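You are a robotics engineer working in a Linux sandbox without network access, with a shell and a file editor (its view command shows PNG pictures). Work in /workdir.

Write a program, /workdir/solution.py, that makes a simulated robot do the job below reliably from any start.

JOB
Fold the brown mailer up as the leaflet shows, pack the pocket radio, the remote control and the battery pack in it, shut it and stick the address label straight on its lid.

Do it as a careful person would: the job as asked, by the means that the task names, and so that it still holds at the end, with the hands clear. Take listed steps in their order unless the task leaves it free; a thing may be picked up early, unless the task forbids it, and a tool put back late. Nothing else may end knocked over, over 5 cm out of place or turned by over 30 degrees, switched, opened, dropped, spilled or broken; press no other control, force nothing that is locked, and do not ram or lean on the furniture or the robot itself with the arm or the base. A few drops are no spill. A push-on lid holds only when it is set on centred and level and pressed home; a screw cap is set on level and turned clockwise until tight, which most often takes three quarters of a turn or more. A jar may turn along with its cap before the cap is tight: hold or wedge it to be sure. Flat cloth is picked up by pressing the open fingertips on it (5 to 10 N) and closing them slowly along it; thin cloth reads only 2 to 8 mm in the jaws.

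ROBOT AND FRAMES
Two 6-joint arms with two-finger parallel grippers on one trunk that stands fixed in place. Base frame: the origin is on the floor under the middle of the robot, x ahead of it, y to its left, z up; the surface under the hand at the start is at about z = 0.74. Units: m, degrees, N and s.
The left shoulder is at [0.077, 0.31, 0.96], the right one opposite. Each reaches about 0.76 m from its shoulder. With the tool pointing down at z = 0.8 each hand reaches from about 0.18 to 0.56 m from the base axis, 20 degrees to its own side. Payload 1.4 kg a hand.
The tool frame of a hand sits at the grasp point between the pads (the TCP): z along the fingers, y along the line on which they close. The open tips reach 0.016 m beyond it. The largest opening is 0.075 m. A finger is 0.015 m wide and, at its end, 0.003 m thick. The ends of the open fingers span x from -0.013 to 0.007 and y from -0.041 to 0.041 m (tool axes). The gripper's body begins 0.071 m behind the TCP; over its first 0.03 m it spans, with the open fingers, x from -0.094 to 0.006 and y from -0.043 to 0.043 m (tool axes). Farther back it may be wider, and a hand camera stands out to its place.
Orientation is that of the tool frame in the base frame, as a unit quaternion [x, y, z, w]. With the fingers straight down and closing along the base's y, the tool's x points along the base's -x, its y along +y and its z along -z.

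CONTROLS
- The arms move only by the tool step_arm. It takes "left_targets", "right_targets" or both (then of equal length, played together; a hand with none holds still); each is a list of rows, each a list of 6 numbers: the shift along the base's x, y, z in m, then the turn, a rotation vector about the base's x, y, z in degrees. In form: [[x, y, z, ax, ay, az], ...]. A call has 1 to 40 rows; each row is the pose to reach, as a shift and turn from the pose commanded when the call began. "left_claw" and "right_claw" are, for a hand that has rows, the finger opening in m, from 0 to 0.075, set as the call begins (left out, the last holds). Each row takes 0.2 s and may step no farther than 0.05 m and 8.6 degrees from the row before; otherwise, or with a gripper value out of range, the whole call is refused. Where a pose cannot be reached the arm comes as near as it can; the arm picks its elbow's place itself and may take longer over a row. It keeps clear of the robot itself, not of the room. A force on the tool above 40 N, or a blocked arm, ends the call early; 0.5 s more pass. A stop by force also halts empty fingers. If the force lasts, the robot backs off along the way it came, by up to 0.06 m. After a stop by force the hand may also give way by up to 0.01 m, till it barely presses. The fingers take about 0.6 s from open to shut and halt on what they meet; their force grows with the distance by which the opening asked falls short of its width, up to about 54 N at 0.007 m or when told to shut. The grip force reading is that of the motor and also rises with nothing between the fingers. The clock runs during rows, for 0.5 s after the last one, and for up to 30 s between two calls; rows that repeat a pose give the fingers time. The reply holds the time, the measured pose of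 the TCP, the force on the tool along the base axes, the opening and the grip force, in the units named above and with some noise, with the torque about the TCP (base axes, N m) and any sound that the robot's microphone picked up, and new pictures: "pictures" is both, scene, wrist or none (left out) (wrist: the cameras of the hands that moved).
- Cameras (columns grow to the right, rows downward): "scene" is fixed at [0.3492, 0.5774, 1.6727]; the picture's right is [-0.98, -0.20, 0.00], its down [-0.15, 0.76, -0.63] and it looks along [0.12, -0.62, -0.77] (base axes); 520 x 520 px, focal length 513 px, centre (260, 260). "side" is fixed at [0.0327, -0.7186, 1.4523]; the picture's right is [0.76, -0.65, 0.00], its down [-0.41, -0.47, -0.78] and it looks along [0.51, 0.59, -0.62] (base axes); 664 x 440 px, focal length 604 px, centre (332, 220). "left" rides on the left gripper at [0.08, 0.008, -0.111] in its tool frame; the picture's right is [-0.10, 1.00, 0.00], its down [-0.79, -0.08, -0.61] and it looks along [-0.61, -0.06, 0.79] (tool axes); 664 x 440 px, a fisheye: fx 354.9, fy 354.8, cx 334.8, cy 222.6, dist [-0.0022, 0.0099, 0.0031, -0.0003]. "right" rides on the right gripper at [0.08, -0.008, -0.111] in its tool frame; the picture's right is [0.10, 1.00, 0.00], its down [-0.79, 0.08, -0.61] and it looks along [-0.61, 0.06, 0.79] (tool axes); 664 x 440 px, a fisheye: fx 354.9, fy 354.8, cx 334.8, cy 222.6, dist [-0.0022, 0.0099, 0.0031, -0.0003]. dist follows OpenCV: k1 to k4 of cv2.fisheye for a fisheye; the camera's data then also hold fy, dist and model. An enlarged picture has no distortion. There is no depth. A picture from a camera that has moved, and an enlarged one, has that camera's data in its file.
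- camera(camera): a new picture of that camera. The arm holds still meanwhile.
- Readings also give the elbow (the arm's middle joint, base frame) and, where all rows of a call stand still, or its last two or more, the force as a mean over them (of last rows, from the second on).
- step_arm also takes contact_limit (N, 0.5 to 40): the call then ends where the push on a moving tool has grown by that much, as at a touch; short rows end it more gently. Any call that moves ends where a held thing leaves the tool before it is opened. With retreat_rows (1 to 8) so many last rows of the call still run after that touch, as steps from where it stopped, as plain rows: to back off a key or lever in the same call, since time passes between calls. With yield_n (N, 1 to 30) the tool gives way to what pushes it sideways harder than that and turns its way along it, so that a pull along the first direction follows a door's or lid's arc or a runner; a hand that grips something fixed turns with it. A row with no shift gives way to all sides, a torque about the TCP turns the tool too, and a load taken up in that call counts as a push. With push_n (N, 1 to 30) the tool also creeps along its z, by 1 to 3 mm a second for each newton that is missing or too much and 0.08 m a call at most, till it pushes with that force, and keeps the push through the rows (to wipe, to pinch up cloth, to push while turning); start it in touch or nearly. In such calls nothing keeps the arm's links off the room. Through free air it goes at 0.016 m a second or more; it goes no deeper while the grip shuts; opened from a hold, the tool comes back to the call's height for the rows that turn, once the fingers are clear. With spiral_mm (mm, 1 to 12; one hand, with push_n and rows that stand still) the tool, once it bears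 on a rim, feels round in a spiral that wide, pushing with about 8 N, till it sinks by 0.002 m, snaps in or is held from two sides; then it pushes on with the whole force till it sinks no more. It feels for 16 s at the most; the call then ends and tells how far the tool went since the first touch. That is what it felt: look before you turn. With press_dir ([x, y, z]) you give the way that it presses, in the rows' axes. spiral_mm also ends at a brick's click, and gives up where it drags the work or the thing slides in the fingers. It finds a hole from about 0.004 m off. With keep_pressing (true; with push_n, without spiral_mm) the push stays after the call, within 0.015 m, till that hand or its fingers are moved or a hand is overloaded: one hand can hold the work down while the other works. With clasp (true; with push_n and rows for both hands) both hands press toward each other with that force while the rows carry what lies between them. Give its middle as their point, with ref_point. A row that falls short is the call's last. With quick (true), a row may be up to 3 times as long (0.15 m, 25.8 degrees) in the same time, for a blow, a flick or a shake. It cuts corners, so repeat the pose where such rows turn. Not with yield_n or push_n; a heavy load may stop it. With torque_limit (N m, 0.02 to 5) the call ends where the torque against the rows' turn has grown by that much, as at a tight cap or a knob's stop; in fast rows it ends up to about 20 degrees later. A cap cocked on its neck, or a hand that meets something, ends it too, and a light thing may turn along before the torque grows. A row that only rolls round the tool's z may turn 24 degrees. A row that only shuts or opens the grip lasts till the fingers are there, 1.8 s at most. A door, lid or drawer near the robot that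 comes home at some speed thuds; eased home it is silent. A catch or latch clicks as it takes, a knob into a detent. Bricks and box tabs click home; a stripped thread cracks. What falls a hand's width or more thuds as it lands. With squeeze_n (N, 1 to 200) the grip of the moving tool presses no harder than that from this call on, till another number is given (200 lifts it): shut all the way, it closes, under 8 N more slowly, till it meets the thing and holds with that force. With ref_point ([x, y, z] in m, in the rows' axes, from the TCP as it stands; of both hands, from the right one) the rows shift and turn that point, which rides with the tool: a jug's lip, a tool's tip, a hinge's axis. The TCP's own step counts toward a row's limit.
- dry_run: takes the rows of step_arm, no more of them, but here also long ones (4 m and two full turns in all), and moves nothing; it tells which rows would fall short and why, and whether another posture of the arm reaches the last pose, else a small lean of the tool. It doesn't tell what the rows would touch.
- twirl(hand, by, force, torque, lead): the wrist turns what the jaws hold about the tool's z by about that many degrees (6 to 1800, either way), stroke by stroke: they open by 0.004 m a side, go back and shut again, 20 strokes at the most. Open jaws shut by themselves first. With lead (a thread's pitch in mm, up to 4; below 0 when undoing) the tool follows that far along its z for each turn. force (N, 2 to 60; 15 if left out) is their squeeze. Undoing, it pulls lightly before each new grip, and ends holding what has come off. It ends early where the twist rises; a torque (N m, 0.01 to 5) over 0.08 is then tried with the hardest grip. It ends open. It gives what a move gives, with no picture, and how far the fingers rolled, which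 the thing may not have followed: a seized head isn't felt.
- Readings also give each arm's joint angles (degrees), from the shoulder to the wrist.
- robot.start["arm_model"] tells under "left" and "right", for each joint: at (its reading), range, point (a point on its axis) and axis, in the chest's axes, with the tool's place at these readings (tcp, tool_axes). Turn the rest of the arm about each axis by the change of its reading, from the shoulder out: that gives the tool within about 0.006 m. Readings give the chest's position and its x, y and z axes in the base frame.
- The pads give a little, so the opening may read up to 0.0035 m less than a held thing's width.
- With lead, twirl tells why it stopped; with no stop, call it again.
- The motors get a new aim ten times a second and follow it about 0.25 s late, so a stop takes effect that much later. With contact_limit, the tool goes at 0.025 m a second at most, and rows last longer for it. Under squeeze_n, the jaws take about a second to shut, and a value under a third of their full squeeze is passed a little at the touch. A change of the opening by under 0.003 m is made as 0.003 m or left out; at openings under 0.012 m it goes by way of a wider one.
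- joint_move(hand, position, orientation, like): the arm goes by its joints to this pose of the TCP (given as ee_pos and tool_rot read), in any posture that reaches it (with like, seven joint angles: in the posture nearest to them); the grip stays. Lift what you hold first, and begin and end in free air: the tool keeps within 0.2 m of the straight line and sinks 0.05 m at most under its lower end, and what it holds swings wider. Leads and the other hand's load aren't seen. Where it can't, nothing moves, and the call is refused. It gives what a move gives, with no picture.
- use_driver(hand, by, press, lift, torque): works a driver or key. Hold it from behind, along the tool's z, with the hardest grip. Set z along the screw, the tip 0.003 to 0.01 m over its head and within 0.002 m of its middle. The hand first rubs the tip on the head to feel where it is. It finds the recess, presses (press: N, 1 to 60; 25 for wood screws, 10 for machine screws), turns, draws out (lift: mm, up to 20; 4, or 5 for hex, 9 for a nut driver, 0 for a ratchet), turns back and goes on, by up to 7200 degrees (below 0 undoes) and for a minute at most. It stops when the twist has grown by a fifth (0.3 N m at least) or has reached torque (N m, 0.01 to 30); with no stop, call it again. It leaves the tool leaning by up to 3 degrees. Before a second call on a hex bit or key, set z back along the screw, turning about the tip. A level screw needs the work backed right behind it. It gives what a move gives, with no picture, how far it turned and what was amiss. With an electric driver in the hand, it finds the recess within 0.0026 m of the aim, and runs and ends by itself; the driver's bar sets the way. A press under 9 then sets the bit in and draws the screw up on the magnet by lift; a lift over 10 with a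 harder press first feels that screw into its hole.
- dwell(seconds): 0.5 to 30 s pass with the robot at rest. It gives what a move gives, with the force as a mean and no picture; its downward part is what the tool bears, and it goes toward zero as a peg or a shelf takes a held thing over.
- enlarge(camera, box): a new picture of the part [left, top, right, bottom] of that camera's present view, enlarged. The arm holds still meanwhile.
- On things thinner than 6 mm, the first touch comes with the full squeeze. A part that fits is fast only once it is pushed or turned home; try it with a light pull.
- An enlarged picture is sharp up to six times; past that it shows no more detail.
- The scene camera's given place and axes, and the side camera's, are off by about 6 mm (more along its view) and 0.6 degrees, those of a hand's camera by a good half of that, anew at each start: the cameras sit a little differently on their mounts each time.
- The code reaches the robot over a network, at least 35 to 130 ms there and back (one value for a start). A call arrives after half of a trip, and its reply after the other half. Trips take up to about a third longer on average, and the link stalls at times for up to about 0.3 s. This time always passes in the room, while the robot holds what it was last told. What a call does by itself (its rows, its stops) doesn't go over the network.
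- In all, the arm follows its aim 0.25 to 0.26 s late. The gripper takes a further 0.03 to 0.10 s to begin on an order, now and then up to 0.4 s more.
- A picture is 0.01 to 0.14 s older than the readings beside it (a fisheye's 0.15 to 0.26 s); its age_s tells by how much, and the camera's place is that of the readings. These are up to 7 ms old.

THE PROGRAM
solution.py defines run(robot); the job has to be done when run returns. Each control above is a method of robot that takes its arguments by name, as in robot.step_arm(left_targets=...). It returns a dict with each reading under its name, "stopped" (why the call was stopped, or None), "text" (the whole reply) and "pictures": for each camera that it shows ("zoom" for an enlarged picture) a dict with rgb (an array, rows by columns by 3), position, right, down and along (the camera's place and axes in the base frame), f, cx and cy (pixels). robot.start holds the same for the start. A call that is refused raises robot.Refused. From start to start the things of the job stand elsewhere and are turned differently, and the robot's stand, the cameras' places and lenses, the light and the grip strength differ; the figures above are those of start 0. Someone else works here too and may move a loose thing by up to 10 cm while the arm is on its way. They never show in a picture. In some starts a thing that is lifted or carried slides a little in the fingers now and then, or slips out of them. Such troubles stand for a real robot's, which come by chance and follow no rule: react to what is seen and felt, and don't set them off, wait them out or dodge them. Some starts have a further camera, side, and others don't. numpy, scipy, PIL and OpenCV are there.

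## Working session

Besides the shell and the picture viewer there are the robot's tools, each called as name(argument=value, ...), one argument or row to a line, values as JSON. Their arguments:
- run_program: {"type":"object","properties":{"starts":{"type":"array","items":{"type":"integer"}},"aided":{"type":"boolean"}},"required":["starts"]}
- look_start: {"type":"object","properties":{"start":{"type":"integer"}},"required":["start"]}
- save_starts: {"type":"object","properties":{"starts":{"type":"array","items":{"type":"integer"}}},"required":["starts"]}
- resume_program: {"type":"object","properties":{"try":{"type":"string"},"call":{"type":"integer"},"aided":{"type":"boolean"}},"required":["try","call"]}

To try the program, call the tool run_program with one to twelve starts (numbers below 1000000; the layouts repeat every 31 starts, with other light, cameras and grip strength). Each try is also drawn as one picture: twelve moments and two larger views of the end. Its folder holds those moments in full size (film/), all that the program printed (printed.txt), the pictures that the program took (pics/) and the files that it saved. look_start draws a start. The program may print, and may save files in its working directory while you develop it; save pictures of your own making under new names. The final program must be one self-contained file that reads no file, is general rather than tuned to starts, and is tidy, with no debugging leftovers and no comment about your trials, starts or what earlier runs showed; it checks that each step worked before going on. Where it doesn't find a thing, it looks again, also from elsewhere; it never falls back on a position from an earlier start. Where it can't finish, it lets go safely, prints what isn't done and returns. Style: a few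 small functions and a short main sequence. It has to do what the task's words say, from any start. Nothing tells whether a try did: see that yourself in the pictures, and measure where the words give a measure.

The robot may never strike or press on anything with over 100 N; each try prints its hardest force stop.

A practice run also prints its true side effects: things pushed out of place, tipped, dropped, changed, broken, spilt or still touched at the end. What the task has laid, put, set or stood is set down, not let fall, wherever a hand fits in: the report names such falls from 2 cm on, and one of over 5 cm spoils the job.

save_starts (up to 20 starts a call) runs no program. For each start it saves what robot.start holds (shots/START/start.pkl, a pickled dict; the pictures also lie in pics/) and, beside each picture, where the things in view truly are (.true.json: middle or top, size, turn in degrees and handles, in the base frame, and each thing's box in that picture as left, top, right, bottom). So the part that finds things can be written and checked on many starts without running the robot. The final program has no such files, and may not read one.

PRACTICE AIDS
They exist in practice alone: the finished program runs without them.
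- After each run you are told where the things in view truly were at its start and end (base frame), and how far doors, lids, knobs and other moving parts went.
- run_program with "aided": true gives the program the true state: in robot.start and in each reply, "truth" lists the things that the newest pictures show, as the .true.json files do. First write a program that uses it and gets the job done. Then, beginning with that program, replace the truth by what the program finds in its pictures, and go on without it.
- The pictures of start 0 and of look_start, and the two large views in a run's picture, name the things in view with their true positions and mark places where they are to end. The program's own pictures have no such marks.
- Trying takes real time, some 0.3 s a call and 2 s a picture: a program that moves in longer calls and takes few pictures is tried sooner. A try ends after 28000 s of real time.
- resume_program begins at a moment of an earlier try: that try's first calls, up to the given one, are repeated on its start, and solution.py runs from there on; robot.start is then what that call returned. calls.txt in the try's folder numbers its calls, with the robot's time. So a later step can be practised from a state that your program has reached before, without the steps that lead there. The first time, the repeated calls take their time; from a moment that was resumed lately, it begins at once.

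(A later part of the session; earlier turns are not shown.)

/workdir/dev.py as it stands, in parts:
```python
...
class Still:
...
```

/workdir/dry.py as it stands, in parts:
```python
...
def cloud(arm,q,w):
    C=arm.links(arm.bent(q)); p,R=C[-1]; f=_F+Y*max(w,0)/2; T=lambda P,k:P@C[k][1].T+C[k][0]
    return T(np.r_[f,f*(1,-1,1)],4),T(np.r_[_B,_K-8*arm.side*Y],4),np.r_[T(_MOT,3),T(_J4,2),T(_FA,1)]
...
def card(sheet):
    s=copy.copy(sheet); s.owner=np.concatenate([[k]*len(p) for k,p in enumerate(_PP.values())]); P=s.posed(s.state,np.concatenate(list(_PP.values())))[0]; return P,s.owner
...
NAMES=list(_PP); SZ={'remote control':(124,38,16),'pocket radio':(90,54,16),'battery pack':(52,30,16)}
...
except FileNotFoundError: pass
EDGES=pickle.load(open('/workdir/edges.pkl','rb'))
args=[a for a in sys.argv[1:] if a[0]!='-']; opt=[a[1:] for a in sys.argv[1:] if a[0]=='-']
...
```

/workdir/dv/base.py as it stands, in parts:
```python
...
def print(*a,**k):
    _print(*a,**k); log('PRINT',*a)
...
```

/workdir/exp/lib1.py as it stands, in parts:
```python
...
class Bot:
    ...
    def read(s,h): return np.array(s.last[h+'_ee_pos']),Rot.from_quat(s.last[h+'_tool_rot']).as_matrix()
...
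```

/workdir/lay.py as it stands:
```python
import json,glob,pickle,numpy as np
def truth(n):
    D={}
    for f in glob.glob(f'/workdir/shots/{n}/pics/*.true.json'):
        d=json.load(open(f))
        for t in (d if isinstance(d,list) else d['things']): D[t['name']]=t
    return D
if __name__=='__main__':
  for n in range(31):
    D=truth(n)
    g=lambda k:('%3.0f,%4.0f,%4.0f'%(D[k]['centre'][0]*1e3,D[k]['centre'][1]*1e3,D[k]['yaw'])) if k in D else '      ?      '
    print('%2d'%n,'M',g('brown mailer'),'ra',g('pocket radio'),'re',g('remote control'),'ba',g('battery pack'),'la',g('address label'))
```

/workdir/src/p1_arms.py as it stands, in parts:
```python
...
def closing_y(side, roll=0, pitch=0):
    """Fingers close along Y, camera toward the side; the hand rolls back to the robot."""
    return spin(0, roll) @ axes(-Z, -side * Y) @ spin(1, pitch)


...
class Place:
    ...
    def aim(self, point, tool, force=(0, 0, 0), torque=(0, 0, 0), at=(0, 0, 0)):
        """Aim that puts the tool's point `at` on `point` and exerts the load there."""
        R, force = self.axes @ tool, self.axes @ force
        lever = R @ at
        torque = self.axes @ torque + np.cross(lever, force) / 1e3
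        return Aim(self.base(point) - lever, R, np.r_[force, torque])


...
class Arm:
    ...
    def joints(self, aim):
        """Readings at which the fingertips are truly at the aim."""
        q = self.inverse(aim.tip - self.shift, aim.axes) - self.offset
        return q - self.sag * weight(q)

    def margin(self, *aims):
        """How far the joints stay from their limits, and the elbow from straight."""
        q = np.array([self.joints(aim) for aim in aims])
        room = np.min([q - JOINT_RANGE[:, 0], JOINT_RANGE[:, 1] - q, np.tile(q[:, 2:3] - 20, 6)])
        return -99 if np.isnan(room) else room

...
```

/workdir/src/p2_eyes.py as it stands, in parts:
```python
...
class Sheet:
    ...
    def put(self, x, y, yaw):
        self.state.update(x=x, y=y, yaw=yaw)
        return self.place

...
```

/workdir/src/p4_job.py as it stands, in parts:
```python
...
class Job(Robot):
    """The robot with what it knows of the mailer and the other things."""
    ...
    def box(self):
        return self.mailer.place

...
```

```bash
cd /workdir; ./lg 117_start14 212 400 | sed 's/ Rou=4.//; s/ Lou=[89][90]//' | cut -c1-125 | head -70
```

```text
 #212 t382 hold_back_ear:1292 L[-190 -35 150]>[-189 -35 149] o74.8 f[-1 0 1] s3 other s12
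LOOK 1 #213 hold_back_ear:1293 m0.93 0.2s [399.1 29.6 -89.8] > [401.5 29. -90.1] err [1.5 -2. -0.1] fr=86>81(86)~1 ba=82>84(8
 #214 t384 roll_inner:1238 L[-235 -15 165]>[-235 -14 165] o0.0 f[0 0 1] s3 other s12
 W Rbaea@[95. 34. 37.] ba=82 fr=86 [2. -2. -0.]
 #216 t386 roll_inner:1240 L[-180 -11 85]>[-178 -12 84] o0.0 f[-1 -1 1] s3 other s11
 W Rbaea@[95. 34. 37.] Lou=50 ba=82 [2. -2. -0.]
 #218 t388 roll_inner:1241 L[-102 6 105]>[-99 4 106] o0.0 f[0 -1 0] s3 other s11
 W Rbaea@[95. 34. 37.] Lto=7 [2. -2. -0.]
 #220 t390 roll_inner:1244 L[-124 6 78]>[-121 3 78] o70.3 f[-1 -2 1] s2 R[97 32 45]>[99 29 41] o2.2 f[5 -6 -11] s14 
 W Rbaea@[95. 32. 35.] Lto=7 [2. -2. -0.]
 #222 t391 roll_inner:1245 L[-78 6 71]>[-81 5 67] o70.3 f[2 0 -3] s5 other s15
 W Rbaea@[95. 32. 35.] Lto=55 Lin=11 [2. -2. -0.]
 #224 t393 roll_inner:1246 L[-74 6 47]>[-79 7 45] o60.5 f[1 0 -4] s3 other s13
 W Rbaea@[94.6 31.4 35.] Lto=94 Lin=11 [2. 0. -1.]
 #226 t394 roll_inner:1248 L[-79 6 38]>[-81 8 39] o41.2 f[1 0 -2] s4 other s13
 W Rbaea@[94.6 31.4 35.] Lto=99 Lin=31 [2. 0. -1.]
 #228 t396 roll_inner:1248 L[-88 6 33]>[-89 8 34] o21.3 f[0 0 -1] s2 other s13
 W Rbaea@[94.6 31.4 35.] Lin=61 Lto=99 [2. 0. -1.]
 #230 t398 roll_inner:1248 L[-95 6 33]>[-89 8 35] o21.0 f[-2 -1 1] s5 other s14
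 W Rbaea@[94.6 31.4 35.] Lin=62 Lto=99 [2. 0. -1.]
 #232 t399 seat_tabs:1259 L[-94 6 31]>[-91 8 35] o14.3 f[-1 1 -2] s8 other s13
 W Rbaea@[95.6 31.3 35.] Lin=94 Lto=76 [2. 0. -1.]
 #234 t400 seat_tabs:1259 L[-94 6 31]>[-92 8 35] o13.7 f[-1 1 -1] s8 other s12
 W Rbaea@[94.6 31.4 35.] Lin=96 Lto=75 [2. 1. -1.]
 #236 t402 seat_tabs:1261 L[-92 6 31]>[-94 8 35] o9.2 f[2 3 -6] s6 other s13
 W Rbaea@[95.6 32.3 35.] Lin=110 Lto=70 [2. 0. -1.]
 #238 t403 seat_tabs:1261 L[-90 6 31]>[-94 8 35] o9.5 f[5 6 -10] s8 other s13
 W Rbaea@[94.6 32.4 35.] Lin=110 Lto=70 [2. 0. -1.]
 #240 t405 seat_tabs:1262 L[-95 6 31]>[-95 9 35] o9.0 f[0 1 -2] s4 other s14
 W Rbaea@[94.6 32.4 35.] Lin=106 Lto=74 [2. 0. -1.]
 #242 t406 seat_tabs:1263 L[-95 6 31]>[-95 8 34] o9.0 f[0 1 -10] s11 other s14
 W Rbaea@[94.6 32.4 35.] Lin=106 Lto=74 [2. 0. -1.]
 #244 t408 seat_tabs:1263 L[-97 6 31]>[-95 7 33] o9.5 f[-1 -1 -11] s17 other s14
 W Rbaea@[94.6 32.4 35.] Lin=102 Lto=78 [2. 0. -1.]
 #246 t409 seat_tabs:1263 L[-100 6 31]>[-96 8 33] o10.9 f[-2 -2 -9] s17 click, click other s14
 W Rbaea@[94.6 31.4 35.] Lin=101 Lto=80 [1. 0. -1.]
 #248 t411 seat_tabs:1263 L[-102 6 31]>[-97 8 33] o12.9 f[-2 -2 -8] s18 other s14
 W Rbaea@[94.6 31.4 35.] Lin=100 Lto=80 [1. 0. -1.]
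 #250 t412 seat_tabs:1263 L[-102 6 31]>[-97 7 32] o12.9 f[-2 -2 -14] s22 other s13
 W Rbaea@[94.6 31.4 35.] Lin=100 Lto=80 [1. 0. -1.]
 #252 t414 seat_tabs:1264 L[-99 6 31]>[-99 5 29] o23.8 f[0 0 2] s2 other s13
 W Rbaea@[94.6 32.4 35.] Lin=98 Lto=82 [2. 0. -1.]
 #254 t416 seat_tabs:1264 L[-93 6 31]>[-93 5 30] o23.8 f[0 0 0] s3 other s14
 W Rbaea@[94.6 32.4 35.] Lin=98 Lto=82 [2. 0. -1.]
 #256 t417 seat_tabs:1267 L[-93 6 31]>[-95 5 29] o9.0 f[1 0 0] s6 other s13
 W Rbaea@[94.6 31.4 35.] Lin=98 Lto=83 [1. 0. -1.]
 #258 t419 seat_tabs:1268 L[-96 6 31]>[-96 4 28] o8.7 f[-1 -2 -8] s13 other s13
 W Rbaea@[94.1 29.7 35.] Lin=96 Lto=84 [1. 0. -2.]
 #260 t420 seat_tabs:1268 L[-99 6 31]>[-96 4 28] o9.0 f[-3 -3 -8] s17 other s13
 W Rbaea@[94.6 31.4 35.] Lin=95 Lto=86 [1. 0. -1.]
 #262 t421 seat_tabs:1268 L[-101 6 31]>[-96 4 28] o9.8 f[-3 -4 -6] s21 other s12
 W Rbaea@[94.6 31.4 35.] Lin=93 Lto=88 [1. 0. -1.]
 #264 t423 seat_tabs:1269 L[-96 6 31]>[-95 4 31] o30.0 f[0 0 0] s3 other s11
 W Rbaea@[95.1 29.7 35.] Lin=93 Lto=87 [1. 0. -2.]
 #266 t424 seat_tabs:1270 L[-95 -15 120]>[-96 -16 120] o30.0 f[0 0 1] s2 other s12
 W Rbaea@[95.1 29.7 35.] Lto=87 ba=88 [1. 0. -2.]
 #268 t426 lock_side:1329 R[97 32 45]>[102 27 40] o25.2 f[-1 1 0] s3 
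 #269 t427 lock_side:1330 R[96 0 125]>[96 1 126] o25.2 f[0 -1 1] s2 
 #270 t429 lock_side:1331 L[-190 -35 150]>[-190 -36 149] o74.8 f[-1 0 1] s3 R[190 -35 150]>[192 -34 148] o74.8 f[0 -1 1] s3 
LOOK 2 #272 lock_side:1331 m0.96 0.8s [401.5 29. -90.1] > [401.4 24.7 -90.7] err [0.4 -2.3 -0.7] fr=88>88(?)~1 ba=88>90(?)~0 
MARK 5 call 273 t 431.4 real 82 pics 31
STEP 5 lock_right
 #274 t434 hold_side:1302 L[-95 -5 125]>[-95 -6 125] o34.7 f[0 -1 1] s5 
 #275 t436 hold_side:1303 L[-95 -5 35]>[-96 -7 33] o34.7 f[0 -1 1] s2 
 #276 t437 hold_side:1304 L[-95 -5 35]>[-96 -7 33] o8.7 f[0 -1 1] s1 
 #277 t438 hold_side:1308 L[-95 -5 35]>[-94 -4 33] o8.7 f[0 -3 3] s4 
 #278 t439 hold_side:1309 L[-95 -5 35]>[-94 -6 32] o8.7 f[-1 -4 -8] s9 
 #279 t440 lock_side:1321 R[190 -35 150]>[191 -34 148] o74.8 f[0 0 0] s2 other s8
LOOK 3 #280 lock_side:1322 m0.93 0.2s [395. 28. -90.] > [396.1 25.8 -89.7] err [-0.9 -1.2 -0.7] fr=88>86(88)~2 ba=90>90(88)~0
 #281 t442 roll_inner:1238 R[235 -15 165]>[236 -14 165] o0.0 f[0 0 0] s2 other s8
```

```bash
cd /workdir
sed -n 34,294p src/p2_eyes.py
```

```text
class Sheet:
    """Hinged panels of one tint; its state is its place and the angle of each fold."""

    def __init__(self, tint, panels, height, thickness=0.0):
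        self.tint, self.panels, self.height, self.thickness = tint, panels, height, thickness
        self.state = dict.fromkeys(["x", "y", "yaw", *panels], 0.0)
        self.doubt, self.yaws, self.least_match = {}, (-180, 0), .3
        samples = []
        for k, (*_, outline) in enumerate(panels.values()):
            for a, b in zip(np.array(outline), np.roll(outline, -1, 0)):
                length = np.linalg.norm(b - a)
                samples += [(k, *(a + t * (b - a)), 0, *(b - a) / length, 0)
                            for t in np.linspace(0, 1, int(length / 6) + 2)[:-1]]
        self.owner, self.points, self.along = np.split(np.array(samples), [1, 4], 1)
        self.owner = self.owner.ravel().astype(int)

    @classmethod
    def plain(cls, tint, length, width, height, thickness=0):
        return cls(tint, {"face": (None, (0, 0), (1, 0), rectangle(length, width))}, height, thickness)

    @property
    def place(self):
        return Place(self.state["x"], self.state["y"], self.state["yaw"])

    def put(self, x, y, yaw):
        self.state.update(x=x, y=y, yaw=yaw)
        return self.place

    def posed(self, state, points=None):
        """Points round all panels in the base frame, with the axes of the panel of each."""
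        frames = {None: (spin(2, state["yaw"]), vec(state["x"], state["y"], TABLE + self.height))}
        for name, (parent, hinge, (a, b), _) in self.panels.items():
            R, origin = frames[parent]
            folded = R @ spin(abs(b), (a + b) * state[name])
            frames[name] = folded, origin + (R - folded) @ vec(*hinge, 0)
        R, origin = (np.array([frames[name][i] for name in self.panels])[self.owner] for i in (0, 1))
        return np.einsum("nij,nj->ni", R, self.points if points is None else points) + origin, R

    def draw(self, pixels, shape):
        mask = np.zeros(shape, np.uint8)
        for k in range(len(self.panels)):
            cv2.fillPoly(mask, [np.round((pixels[self.owner == k] - .5) * 8).astype(np.int32)], 1, shift=3)
        return mask


def block(low, high):
    return np.array(list(product(*zip(low, high))), float)


def hulls(arm, q, opening):
    """Corners of convex parts round an arm: fingers, rail, motor, camera, wrist and forearm."""
    _, elbow, forearm, wrist, hand = arm.links(arm.bent(q))
    finger = np.r_[block((-7, -1, 1), (7, 4, 1)), block((-93, -1, -70), (7, 24, -70))] + Y * opening / 2
    parts = [(hand, finger), (hand, finger * vec(1, -1, 1)), (hand, block((-97, -50, -101), (8, 50, -72))),
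             (hand, block((-74, -30, -215), (-14, 30, -100))), (hand, block((-18, -22, -152), (96, 22, -116))),
             (wrist, block((-94, -32, -32), (32, 32, 32))), (forearm, block((-34, -38, -34), (34, 38, 74))),
             (elbow, block((-34, -34, -40), (34, 34, FORE)))]
    return [corners @ R.T + origin + arm.shift for (origin, R), corners in parts]


def clearance(arm, aim, opening, points):
    """About how far an arm at an aim stays from all these points."""
    if arm.margin(aim) < 0:
        return -99
    faces = [ConvexHull(part).equations for part in hulls(arm, arm.joints(aim), opening)]
    return min((points @ planes[:, :3].T + planes[:, 3]).max(1).min() for planes in faces)


# ---------------------------------------------------------------- pictures

CHROMA = {"brown": (.145, .23), "red": (.85, .03), "blue": (-.42, -.47)}    # log R/G, log G/B, against the table


def sample(image, pixels):
    x, y = (pixels - .5).astype(np.float32).reshape(len(pixels), -1, 2).transpose(2, 0, 1)
    return cv2.remap(image, x, y, cv2.INTER_LINEAR).reshape(pixels.shape[:-1])


def disc(radius):
    return cv2.getStructuringElement(cv2.MORPH_ELLIPSE, (2 * int(radius) + 1,) * 2)


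class View:
    """A picture from a hand's camera, and where that camera truly was."""

    def __init__(self, robot, arm, picture=None):
        self.lens = picture or robot.link.camera(camera=arm.name)["pictures"][arm.name]
        self.arm, self.q = arm, arm.q
        (tip, R), other = arm.read, robot.other(arm)
        self.mount = (R.T @ (np.array(self.lens["position"]) * 1e3 - tip),
                      R.T @ np.array([self.lens[key] for key in ("right", "down", "along")]).T)
        logs = np.log(cv2.GaussianBlur(self.lens["rgb"].astype(np.float32), (0, 0), .9) + 8)
        self.light, self.chroma = logs.mean(-1), logs[..., :2] - logs[..., 1:]
        grey = (abs(self.chroma - (.03, .06)) < (.1, .11)).all(-1) & (self.light > 4.4)
        self.chroma -= np.median(self.chroma[grey], 0) if grey.any() else 0
        self.in_way = (arm, arm.q, arm.opening, 3), (other, other.q, other.opening, None)
        self.locate()
        self.hide_arms()

    def hide_arms(self):
        """Mark the pixels that the robot's own parts may cover."""
        self.clear = np.pad(np.ones_like(self.light)[1:-1, 1:-1], 1)
        for arm, q, opening, count in self.in_way:
            for part in hulls(arm, q, opening)[:count]:
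                points = np.linspace(part[:, None], part[None], 7).reshape(-1, 3)
                points = points[(points - self.position) @ self.axes[:, 2] > 0]
                if len(points):
                    cv2.fillConvexPoly(self.clear, cv2.convexHull(self.project(points).astype(np.int32)), 0)
        self.clear = cv2.erode(self.clear, disc(6))

    def locate(self):
        tip, R = self.arm.pose(self.q)
        self.position = tip + R @ (self.mount[0] + self.arm.mounting[:3])
        self.axes, self.nudge = R @ rot(self.arm.mounting[3:]) @ self.mount[1], np.zeros(6)

    def project(self, points):
        seen = (points - self.position - self.nudge[:3]) @ (self.axes @ rot(self.nudge[3:]))
        radius = np.linalg.norm(seen[..., :2], axis=-1, keepdims=True) + 1e-9
        angle = np.minimum(np.arctan2(radius, seen[..., 2:]), 1.7)
        angle *= np.polyval([*self.lens["dist"][::-1], 1], angle ** 2)
        return seen[..., :2] * angle / radius * (self.lens["f"], self.lens["fy"]) + (self.lens["cx"], self.lens["cy"])

    def tint(self, name):
        """How much each pixel looks like that colour, from 0 to 1."""
        if name == "keys":
            ground = cv2.morphologyEx(self.light, cv2.MORPH_CLOSE, disc(7))
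            return np.clip((ground - self.light) / .4 - .1, 0, 1) * (ground > 4.2)
        if name == "white":
            light = cv2.morphologyEx(self.light, cv2.MORPH_CLOSE, disc(5))
            return np.clip((np.exp(light) - 50) / 130, 0, 1) * (1 - self.tint("brown"))
        a, b = vec(*CHROMA[name]) / np.sum(np.square(CHROMA[name]))
        along, across = self.chroma @ np.float32([a, b]), self.chroma @ np.float32([-b, a])
        return np.clip(np.minimum(along, 3.5 - 1.5 * along) - np.maximum(0, 3 * abs(across) - .75), 0, 1)

    def borders(self, sheet, state):
        """Pixels round a sheet's panels, the directions across their borders, and which ones show."""
        points, R = sheet.posed(state)
        pixels = self.project(points)
        out = (self.project(points + np.einsum("nij,nj->ni", R, sheet.along)) - pixels) @ [[0, 1], [-1, 0]]
        size = np.linalg.norm(out, axis=1)
        return pixels, out / (size[:, None] + 1e-9), (size > .25) & (sample(self.clear, pixels) > .5)

    def contrast(self, sheet, state, name):
        """How clearly the brightness steps along the border of one panel."""
        pixels, out, shown = (part[sheet.owner == list(sheet.panels).index(name)] for part in self.borders(sheet, state))
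        profile = sample(self.light, pixels[:, None] + np.arange(-4, 5)[:, None] * out[:, None])
        return np.where(shown, np.minimum(abs(profile[:, 3:] - profile[:, :-3]).max(1), .3), .1).mean()

    def outline(self, sheet, state):
        """Which of a sheet's points lie on its outline here, on which face, and which way is out."""
        (points, R), (pixels, out, shown) = sheet.posed(state), self.borders(sheet, state)
        mask = sheet.draw(pixels, self.light.shape).astype(np.float32)
        covered = sample(mask, pixels[:, None] + vec(-7, -3, 3, 7)[:, None] * out[:, None]) > .5
        ahead, behind = covered[:, 2:].any(1), covered[:, :2].any(1)
        picks = (ahead != behind) & shown
        out[ahead] *= -1
        face = np.sign(((self.project(points + R[..., 2]) - pixels) * out).sum(1))
        return picks, sheet.points + np.outer(face * sheet.thickness / 2, Z), out

    def edges(self, sheet, state, tint, reach):
        """Look across a sheet's outline for where its tint ends."""
        picks, local, out = self.outline(sheet, state)
        pixels = self.project(sheet.posed(state, local)[0])
        steps = np.arange(-reach - 3, reach + 3.1, .5)
        across = pixels[:, None] + steps[:, None] * out[:, None]
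        profile = sample(tint, across)
        drop = (profile[:, :-12] - profile[:, 12:] + profile[:, 4:-8] - profile[:, 8:-4]) / 2
        drop *= sample(self.clear, across[:, 6:-6])
        best = np.argmax(drop * (1 - .3 * abs(steps[6:-6]) / (reach + 3)), 1)
        found = picks & (drop.max(1) > .25)
        return found, local, out[found], (pixels + steps[6:-6][best, None] * out)[found], picks.sum()


def misfit(view, sheet, state, edges):
    found, local, out, pixels, _ = edges
    return ((view.project(sheet.posed(state, local)[0][found]) - pixels) * out).sum(1)


def solve(residual, values, mean, spread, scale):
    """One round of robust least squares with normal priors; returns the values and their doubt."""
    errors = residual(values)
    slopes = np.array([residual(values + 1e-3 * d) - errors for d in np.diag(spread)]).T * 1e3
    step = np.zeros(len(values))
    for _ in range(5):
        weighted = slopes.T * .25 / (1 + ((errors + slopes @ step) / scale) ** 2)
        covariance = np.linalg.inv(weighted @ slopes + np.eye(len(values)))
        step = covariance @ ((mean - values) / spread - weighted @ errors)
    return values + step * spread, np.sqrt(np.diag(covariance)) * spread


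def coverage(sheet, views):
    """A measure of how much of its tint, and how little else, a sheet covers in a given state."""
    gains = [((view.tint(sheet.tint) - .55) * view.clear)[::2, ::2] for view in views]

    def cover(state):
        points = sheet.posed(state)[0]
        return sum((gain * sheet.draw(view.project(points) / 2, gain.shape)).sum() for view, gain in zip(views, gains))

    return cover


def climb(sheet, cover, spread):
    """Move each uncertain value in turn to where the sheet covers best."""
    state = dict(sheet.state)
    for size, name in product((.5, .5, .25, .25, .12, .12), spread):
        if size * spread[name] > 1:
            trials = [{**state, name: state[name] + k * size * spread[name]} for k in range(-4, 5)]
            state = max(trials, key=lambda s: cover(s) - 12 * ((s[name] - sheet.state[name]) / spread[name]) ** 2)
    return state


def fit(sheet, views, spread, loose=(1.5, .35), reaches=(12, 8, 5, 3)):
    """Set a sheet's state by its outline in the views; returns the share of the outline that fits."""
    tints, n = [view.tint(sheet.tint) for view in views], len(spread)
    sizes = np.r_[list(spread.values()), np.tile(np.repeat(loose, 3), len(views))]
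    mean = np.r_[[sheet.state[name] for name in spread], np.zeros(6 * len(views))]
    start = climb(sheet, coverage(sheet, views), spread)
    values = np.r_[[start[name] for name in spread], mean[n:]]

    def apply(values):
        sheet.state.update(zip(spread, map(float, values)))
        for view, nudge in zip(views, values[n:].reshape(-1, 6)):
            view.nudge = nudge

    def residual(values):
        apply(values)
        return np.concatenate([misfit(view, sheet, sheet.state, view.found) for view in views])

    for reach in reaches:
        apply(values)
        for view, tint in zip(views, tints):
            view.found = view.edges(sheet, sheet.state, tint, reach)
        values, doubts = solve(residual, values, mean, sizes, max(1, reach / 4))
    sheet.doubt.update(zip(spread, doubts))
    return (abs(residual(values)) < 2).sum() / max(20, sum(view.found[-1] for view in views))


def search(sheet, view, low, high, yaws, cell, hidden):
    """Put a flat sheet where it best matches a map of its level; returns the correlation there.

    What the view doesn't show is taken to have the tint `hidden`.
    """
    xs, ys = (np.arange(a, b, cell) for a, b in zip(low, high))
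    pixels = view.project(np.stack(np.meshgrid(xs, ys, [TABLE + sheet.height]), -1)[:, :, 0])
    plan = sample(view.clear * (view.tint(sheet.tint) - hidden), pixels)
    size = np.linalg.norm(sheet.points, axis=1).max()
    rim = max(9, size / 6) / cell
    half = int(size / cell + rim) + 2
    scores = []
    for yaw in yaws:
        pixels = sheet.posed(dict.fromkeys(sheet.state, 0) | {"yaw": yaw})[0][:, :2] / cell + half + .5
        mask = cv2.resize(sheet.draw(3 * pixels, (6 * half + 3,) * 2).astype(np.float32), None, None, 1 / 3, 1 / 3, cv2.INTER_AREA)
        window = cv2.dilate(np.ceil(mask), disc(rim))
        pattern = mask - window * mask.sum() / window.sum()
        match, mean, power = (cv2.filter2D(image, -1, kernel, borderType=cv2.BORDER_CONSTANT) for image, kernel in (
            (plan, pattern / np.sqrt((pattern ** 2).sum() * window.sum())), (plan, window / window.sum()),
            (plan ** 2, window / window.sum())))
        scores.append((*cv2.minMaxLoc(match / np.sqrt(power - mean ** 2 + hidden ** 2))[1::2], yaw))
    score, (i, j), yaw = max(scores)
    sheet.put(xs[i], ys[j], yaw)
    return score
```

```bash
cd /workdir; cat dev.py | cut -c1-200; cat > /tmp/e1.py <<'E'
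import sys; sys.argv=['x','14','-none']; sys.path.insert(0,'/workdir')
src=open('/workdir/dry.py').read().split("EDGES=pickle")[0]; exec(src)
job=Job(Still(14)); L=job.left
for n in job.mailer.panels:
    if n not in('base','lid','flap') and 'wing' not in n: job.fold[n]=90
job.fold['lid']=2
for x in (375,395,420):
  for y in (0,-50,-100):
    out=[]
    for yaw in (-90,-80,-70,-60):
        job.mailer.put(x,y,yaw); P,own=card(job.mailer); T=cKDTree(P[np.isin(own,[NAMES.index(k) for k in('lid','flap','left wing','right wing')])]); r=[]
        for pitch in (-15,-25,-35):
            A=[job.box.aim((0,8,z),closing_y(-1,8,pitch)) for z in (16,45)]+[job.box.aim((0,-10,100),closing_y(-1,8,pitch))]
            m=L.margin(*A)
            r.append('  -' if m<2 else '%3d'%min(T.query(np.vstack(cloud(L,L.joints(a),60)[1:]))[0].min() for a in A))
        out.append(''.join(r))
    print(x,'%4d'%y,' |'.join(out))
E
python3 /tmp/e1.py
```

```text
import pickle,glob,sys,time
for f in sorted(glob.glob('/workdir/src/p*.py')): exec(compile(open(f).read(),f,'exec'))
from lay import truth
np.set_printoptions(precision=2,suppress=True,linewidth=170)
class Still:
    def __init__(s,n): s.start=pickle.load(open(f'/workdir/shots/{n}/start.pkl','rb'))
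def start(n):
    r=Robot(Still(n)); return r,[View(r,a,r.link.start['pictures'][a.name]) for a in r.arms]
def tile(ims,cols,fn='v/a.png',sc=1):
    ims=[cv2.resize(i,None,fx=sc,fy=sc,interpolation=cv2.INTER_AREA) for i in ims]; ims+=[ims[0]*0]*(-len(ims)%cols)
    cv2.imwrite(fn,np.vstack([np.hstack(ims[i:i+cols]) for i in range(0,len(ims),cols)])[...,::-1])
def saved(run,n):
    r,_=start(n); K=pickle.load(open(f'runs/{run}_start{n}/views.pkl','rb')); V=[]
    for k in K[:14]:
        a=getattr(r,k['arm']); a.q,a.read,a.opening=k['q'],k['read'],75; r.other(a).q=k['other']; v=View(r,a,k['lens']); v.k=k; V.append(v)
    return r,V,Sheet('brown',mailer_panels(),1.35,2.7)
sys.modules['sol']=sys.modules[__name__]
class Replay:
    def __init__(s,c): s.start=Still(0).start; s.seen=list(c['seen'])
    def camera(s,camera):
        p=next(p for p in s.seen if p['arm']==camera); return {'pictures':{camera:dict(p['lens'],rgb=cv2.imdecode(p['jpg'],1))}}
def case(run,k):
    c=pickle.load(open(glob.glob(f'/workdir/runs/{run}*/cases.pkl')[0],'rb'))[k]; job=Job(Replay(c)); job.__dict__.update(pickle.loads(c['job']),link=job.link); return job,c
def overlay(view,sheet,state=None,col=(0,255,0)):
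    im=view.lens['rgb'].copy(); px=view.project(sheet.posed(state or sheet.state)[0])
    for k in range(len(sheet.panels)): cv2.polylines(im,[np.round((px[sheet.owner==k]-.5)*8).astype(np.int32)],True,col,1,cv2.LINE_AA,3)
    return im
def view_of(job,p):
    a=getattr(job,p['arm']); L=p['lens']
    if 'q' in p: a.q,a.read=p['q'],p['read']
    else:
        Rc=np.array([L[k] for k in('right','down','along')]).T; r0=Robot(Still(0)); v0=View(r0,getattr(r0,p['arm']),r0.link.start['pictures'][p['arm']])
        R=Rc@v0.mount[1].T; tip=np.array(L['position'])*1e3-R@v0.mount[0]; a.read=(tip,R); a.q=a.inverse(tip,R)
    return View(job,a,dict(L,rgb=cv2.imdecode(p['jpg'],1)))
375    0   1  1  1 |  2  1  2 |  3  2  2 |  6  6  5
375  -50   1  0  1 |  1  2  0 |  6  6  5 |  6  6  5
375 -100   0  0  1 |  1  1  1 |  6  6  5 |  6  6  5
395    0   1  1  1 |  0  0  1 |  1  1  1 |  6  6  5
395  -50   1  0  1 |  0  1  1 |  6  5  4 |  6  6  5
395 -100   0  1  0 |  2  2  1 |  6  6  5 |  6  6  5
420    0   1  1  0 |  0  1  0 |  2  2  1 |  6  6  5
420  -50   1  1  1 |  2  1  1 |  3  3  2 |  6  6  5
420 -100   1  0  1 |  1  2  0 |  6  6  5 |  6  6  5
```

```bash
cd /workdir; ls exp | tr '\n' ' '; grep -n "^def \|^class " exp/s3.py exp/s4.py | awk -F'[ (]' '{print $1,$2}' | sort -u -k2,2 | tr '\n' ';'
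```

```text
(no output)
```

```bash
cd /workdir; sed -n 19,48p exp/s3.py | cut -c1-260; sed -n 12,56p exp/s4.py | cut -c1-260
```

```text
def lidpt(t,X,s,m): return np.array([X,54,69.5])+s*np.array([0,-sd(t),cd(t)])+m*np.array([0,-cd(t),-sd(t)])
def wings(b,t0,t1=50,lean=52,top=102):
    def P(sg,t,ph,d,s,F=0,G=0,out=0):
        o=1.4+out; X=87.3+d*cd(ph)+(o+2)*sd(ph); m=d*sd(ph)-(o+6)*cd(ph); mm=lidpt(t,0,0,1)-lidpt(t,0,0,0)
        return b.W(lidpt(t,sg*X,s,m),z=tilt(lean,90+sg*78),y=(-1,0,0),F=F*(mm*cd(ph)-np.array([sg,0,0])*sd(ph))+G*mm)
    both=lambda f,**k:b.go(left=f(-1),right=f(1),**k)
    show=lambda tag:(print(tag,np.round(tip(b,'left')),np.round(tip(b,'right')),end=' '),allang(b))
    both(lambda sg:[P(sg,t0,0,110,90,out=-40),P(sg,t0,0,90,62,out=14),P(sg,t0,0,52,62,out=12)],left_claw=0,right_claw=0); show('behind')
    for A in ((0,10,20,30,45),(60,75,90,top)):
        both(lambda sg:[P(sg,t0,a,np.interp(a,[0,60,100],[52,34,28]),np.interp(a,[0,100],[62,70]),F=a/40) for a in A],step=.008,hold=1); show(A[-1])
    for A in np.array_split(np.linspace(t0,t1,10),2):
        both(lambda sg:[P(sg,t,top,28,70,F=3,G=.6) for t in A],step=.008,hold=2); show(A[-1])
    both(lambda sg:[P(sg,t1,top,28,70,out=25),P(sg,t1,90,28,110,out=90)],step=.015); show('rest')
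def wings(b,t0,t1=42,top=96,p=34,s=68,d=42,cx=.415):
    def P(sg,t,ph,out=0,k=0):
        dl=np.array([0,-sd(t),cd(t)]); m=np.array([0,-cd(t),-sd(t)]); w=np.array([sg,0,0])*cd(ph)+m*sd(ph)
        z=-(dl*cd(p)+w*sd(p)); x=w*cd(p)-dl*sd(p)
        return b.W(np.array([sg*87.3,54,69.5])+s*dl+d*w-z*out,z=z,y=np.cross(z,x),F=(0,0,-1.5*k),T=k*(-sg*dl*.2*np.radians(.47*ph)+np.array([.18*np.radians(.47*t),0,0])))
    both=lambda f,**k:b.go(left=f(-1),right=f(1),**k)
    show=lambda tag:(print(tag,np.round(tip(b,'left')),np.round(tip(b,'right')),b.last['left_opening'],b.last['right_opening'],end=' '),allang(b))
    both(lambda sg:[P(sg,t0,0,70)],left_claw=.04,right_claw=.04); both(lambda sg:[P(sg,t0,0)],step=.015)
    both(lambda sg:[P(sg,t0,0)],left_claw=0,right_claw=0,squeeze_n=200,hold=3); show('pinch')
    b.c[:2]=cx,0
    both(lambda sg:[P(sg,t0,a,k=1) for a in np.linspace(0,top,9)],hold=1); show('fold')
    for A in np.array_split(np.linspace(t0,t1,10),2):
        both(lambda sg:[P(sg,t,top,k=1) for t in A],step=.008,hold=2); show(A[-1])
    both(lambda sg:[P(sg,t1,92)],left_claw=.02,right_claw=.02,hold=2); both(lambda sg:[P(sg,t1,92,30)],step=.012); show('rest')
    b.go(left=[b.W((-190,-80,150),z=tilt(45,50),y=(-1,0,0))],right=[b.W((190,-80,150),z=tilt(45,130),y=(-1,0,0))]); show('off')
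def back_off(b,h,out,w=.02):
    p,Q,F=b.aim[h]; b.go(**{h:[(p,Q,F*0)],h+'_claw':w},hold=2); sg=1 if h=='right' else -1; u=b.M@[0,-sd(out),cd(out)]; b.go(**{h:[(p+u*.028,Q,F*0),(p+u*.03+b.M@[sg*.07,.02,0],Q,F*0)]},step=.015)
def shut(b,X=-4):
    h,o='right','left'; W=b.W; H=lambda pitch,roll=0:HH(1,pitch,roll)
    def P(t,ph,off=0,N=0,d=50,roll=14):
        a=t+ph; u=np.array([0,-sd(a),cd(a)]); n=np.array([0,cd(a),sd(a)])
        return W(lidpt(t,X,105,0)+u*d+n*(3+off),F=-n*N,**H(-25,roll))
    B=lambda z,F=0,Y=57:W((0,Y,z),F=(0,-F,0),**HH(-1,np.interp(z,[30,50],[-48,-38]),np.interp(z,[30,50],[0,-9])))
    def go(way,t,ph,z=50,back=True,**k):
        b.ang=dict(TRAY,lid=t,flap=ph,wingL=88,wingR=88)
        if back: k[o]=[B(z,max(0,way[-1][2][:3]@b.M[:,1]-.7),np.interp(z,[20,35,50],[70,65,57]))]
        b.go(**{h:way},**dict(dict(step=.005,hold=1),**k)); few(b,(t,ph))
    go([P(t,ph,0,N) for t,ph,N in ((57,0,0),(70,2,1),(80,4,2),(88,8,3),(88,20,4),(88,32,5),(87,46,6))],87,46,step=.008,hold=8)
    go([P(88,22),P(70,22),P(60,20,12),W((X,-125,150),**H(-25,15))],60,24,step=.012)
    E=lambda Y,z,F,roll=20,pitch=-22:W((X,Y,z),F=(0,F,-.1*F),**H(pitch,roll))
    go([E(-125,98,0),E(-108,98,0)],64,24,step=.012)
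    go([E(-100,94,5),E(-88,86,6)],62,55); go([E(-72,80,5.5),E(-56,78,5)],50,95); go([E(-42,78,4.5),E(-34,78,4.5)],45,120,hold=8)
    go([E(-50,80,2),E(-75,95,0),E(-105,125,0),E(-80,185,0,10)],40,65,step=.012)
    L=lambda t,off=0,F=0,roll=6,X=X:W(lidpt(t,X,90,-4-off),F=(0,-F*cd(t),-F*sd(t)),**H(-25 if X<20 else -35,roll))
    go([L(30,12,0,16,65),L(32,0,0,16,65),L(50,0,1.5,16,65)],50,65,step=.01)
    G=lambda t,ph,off=0,N=0:P(t,ph,off,N,d=42,roll=26)
    go([L(50,15,0,16,65),G(50,40,12),G(50,65),G(50,85,0,1.5),G(50,100,0,2.5),G(50,116,0,3)],50,116,step=.008)
    go([W((X,-44,86),F=(0,3,-.5),**H(-25,27))],57,114,z=40)
    go([W((X,-44,79),F=(0,3,-.5),**H(-25,28))],64,110,z=30)
    go([W((X,-46,77),F=(0,3,-.5),**H(-25,28))],70,105,z=22)
    go([W((X,-70,85),**H(-25,26)),W((X,-80,140),**H(-25,15))],70,100,z=22,step=.012)
    b.go(left=[B(24,0,85),W((-50,85,100),**HH(-1,-38,-9)),W((-200,60,140),**HH(-1,-38,-9))],step=.02); few(b,'free')
    go([L(66,15),L(70,0,1),L(80,0,2),L(90,0,3)],90,90,back=False,step=.008); go([L(90,0,10)],90,90,back=False,hold=10)
    go([L(90),L(90,50)],90,90,back=False,step=.01,hold=10)
def fork(b,t=41,X=12,XL=0,d=34,w=40,roll=28,pitch=-35):
    h,o='right','left'; W=b.W; H=lambda pitch,roll=0:HH(1,pitch,roll)
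    def P(t,ph,off=0,N=0,T=0):
        a=t+ph; u=np.array([0,-sd(a),cd(a)]); n=np.array([0,cd(a),sd(a)]); R=frame(**H(pitch,roll))
        return W(lidpt(t,X,105,0)+u*d+n*(1.4+off),F=-n*N+u*T,f=np.array([5,w/2,0]),**H(pitch,roll))
    B=lambda F=0,Y=58:W((XL,Y,50),F=(0,-F,0),**HH(-1,-42,-14))
    def go(way,t,ph,back=True,**k):
        b.ang=dict(TRAY,lid=t,flap=ph,wingL=88,wingR=88)
        if back: k[o]=[B(max(0,way[-1][2][:3]@b.M[:,1]-.7))]
        b.go(**{h:way},**dict(dict(step=.005,hold=1),**k)); few(b,(t,ph))
    go([P(t,50,25),P(t,58,6)],t,63,step=.012,right_claw=w/1e3)
    go([P(t,63),P(t,75,0,2),P(t,90,0,3.5,-1)],t,90); go([P(t+2,105,0,4.5),P(t+4,120,0,5)],t+4,120)
    go([P(55,120,0,5,1.5)],55,120); go([P(66,114,0,4.5,2)],66,114)
    go([P(66,114,14),P(50,90,30)],66,100,step=.012)
    b.go(left=[B(0,75),W((-50,85,100),**HH(-1,-38,-9)),W((-200,60,140),**HH(-1,-38,-9))],step=.02,right=[b.aim[h]],right_claw=0); few(b,'free')
    L=lambda t,off=0,F=0:W(lidpt(t,0,90,-4-off),F=(0,-F*cd(t),-F*sd(t)),**H(-25,6))
    go([L(62,20),L(70,0,1),L(80,0,2),L(90,0,3)],90,90,back=False,step=.008); go([L(90,0,10)],90,90,back=False,hold=10)
    go([L(90),L(90,50)],90,90,back=False,step=.01,hold=10)
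```

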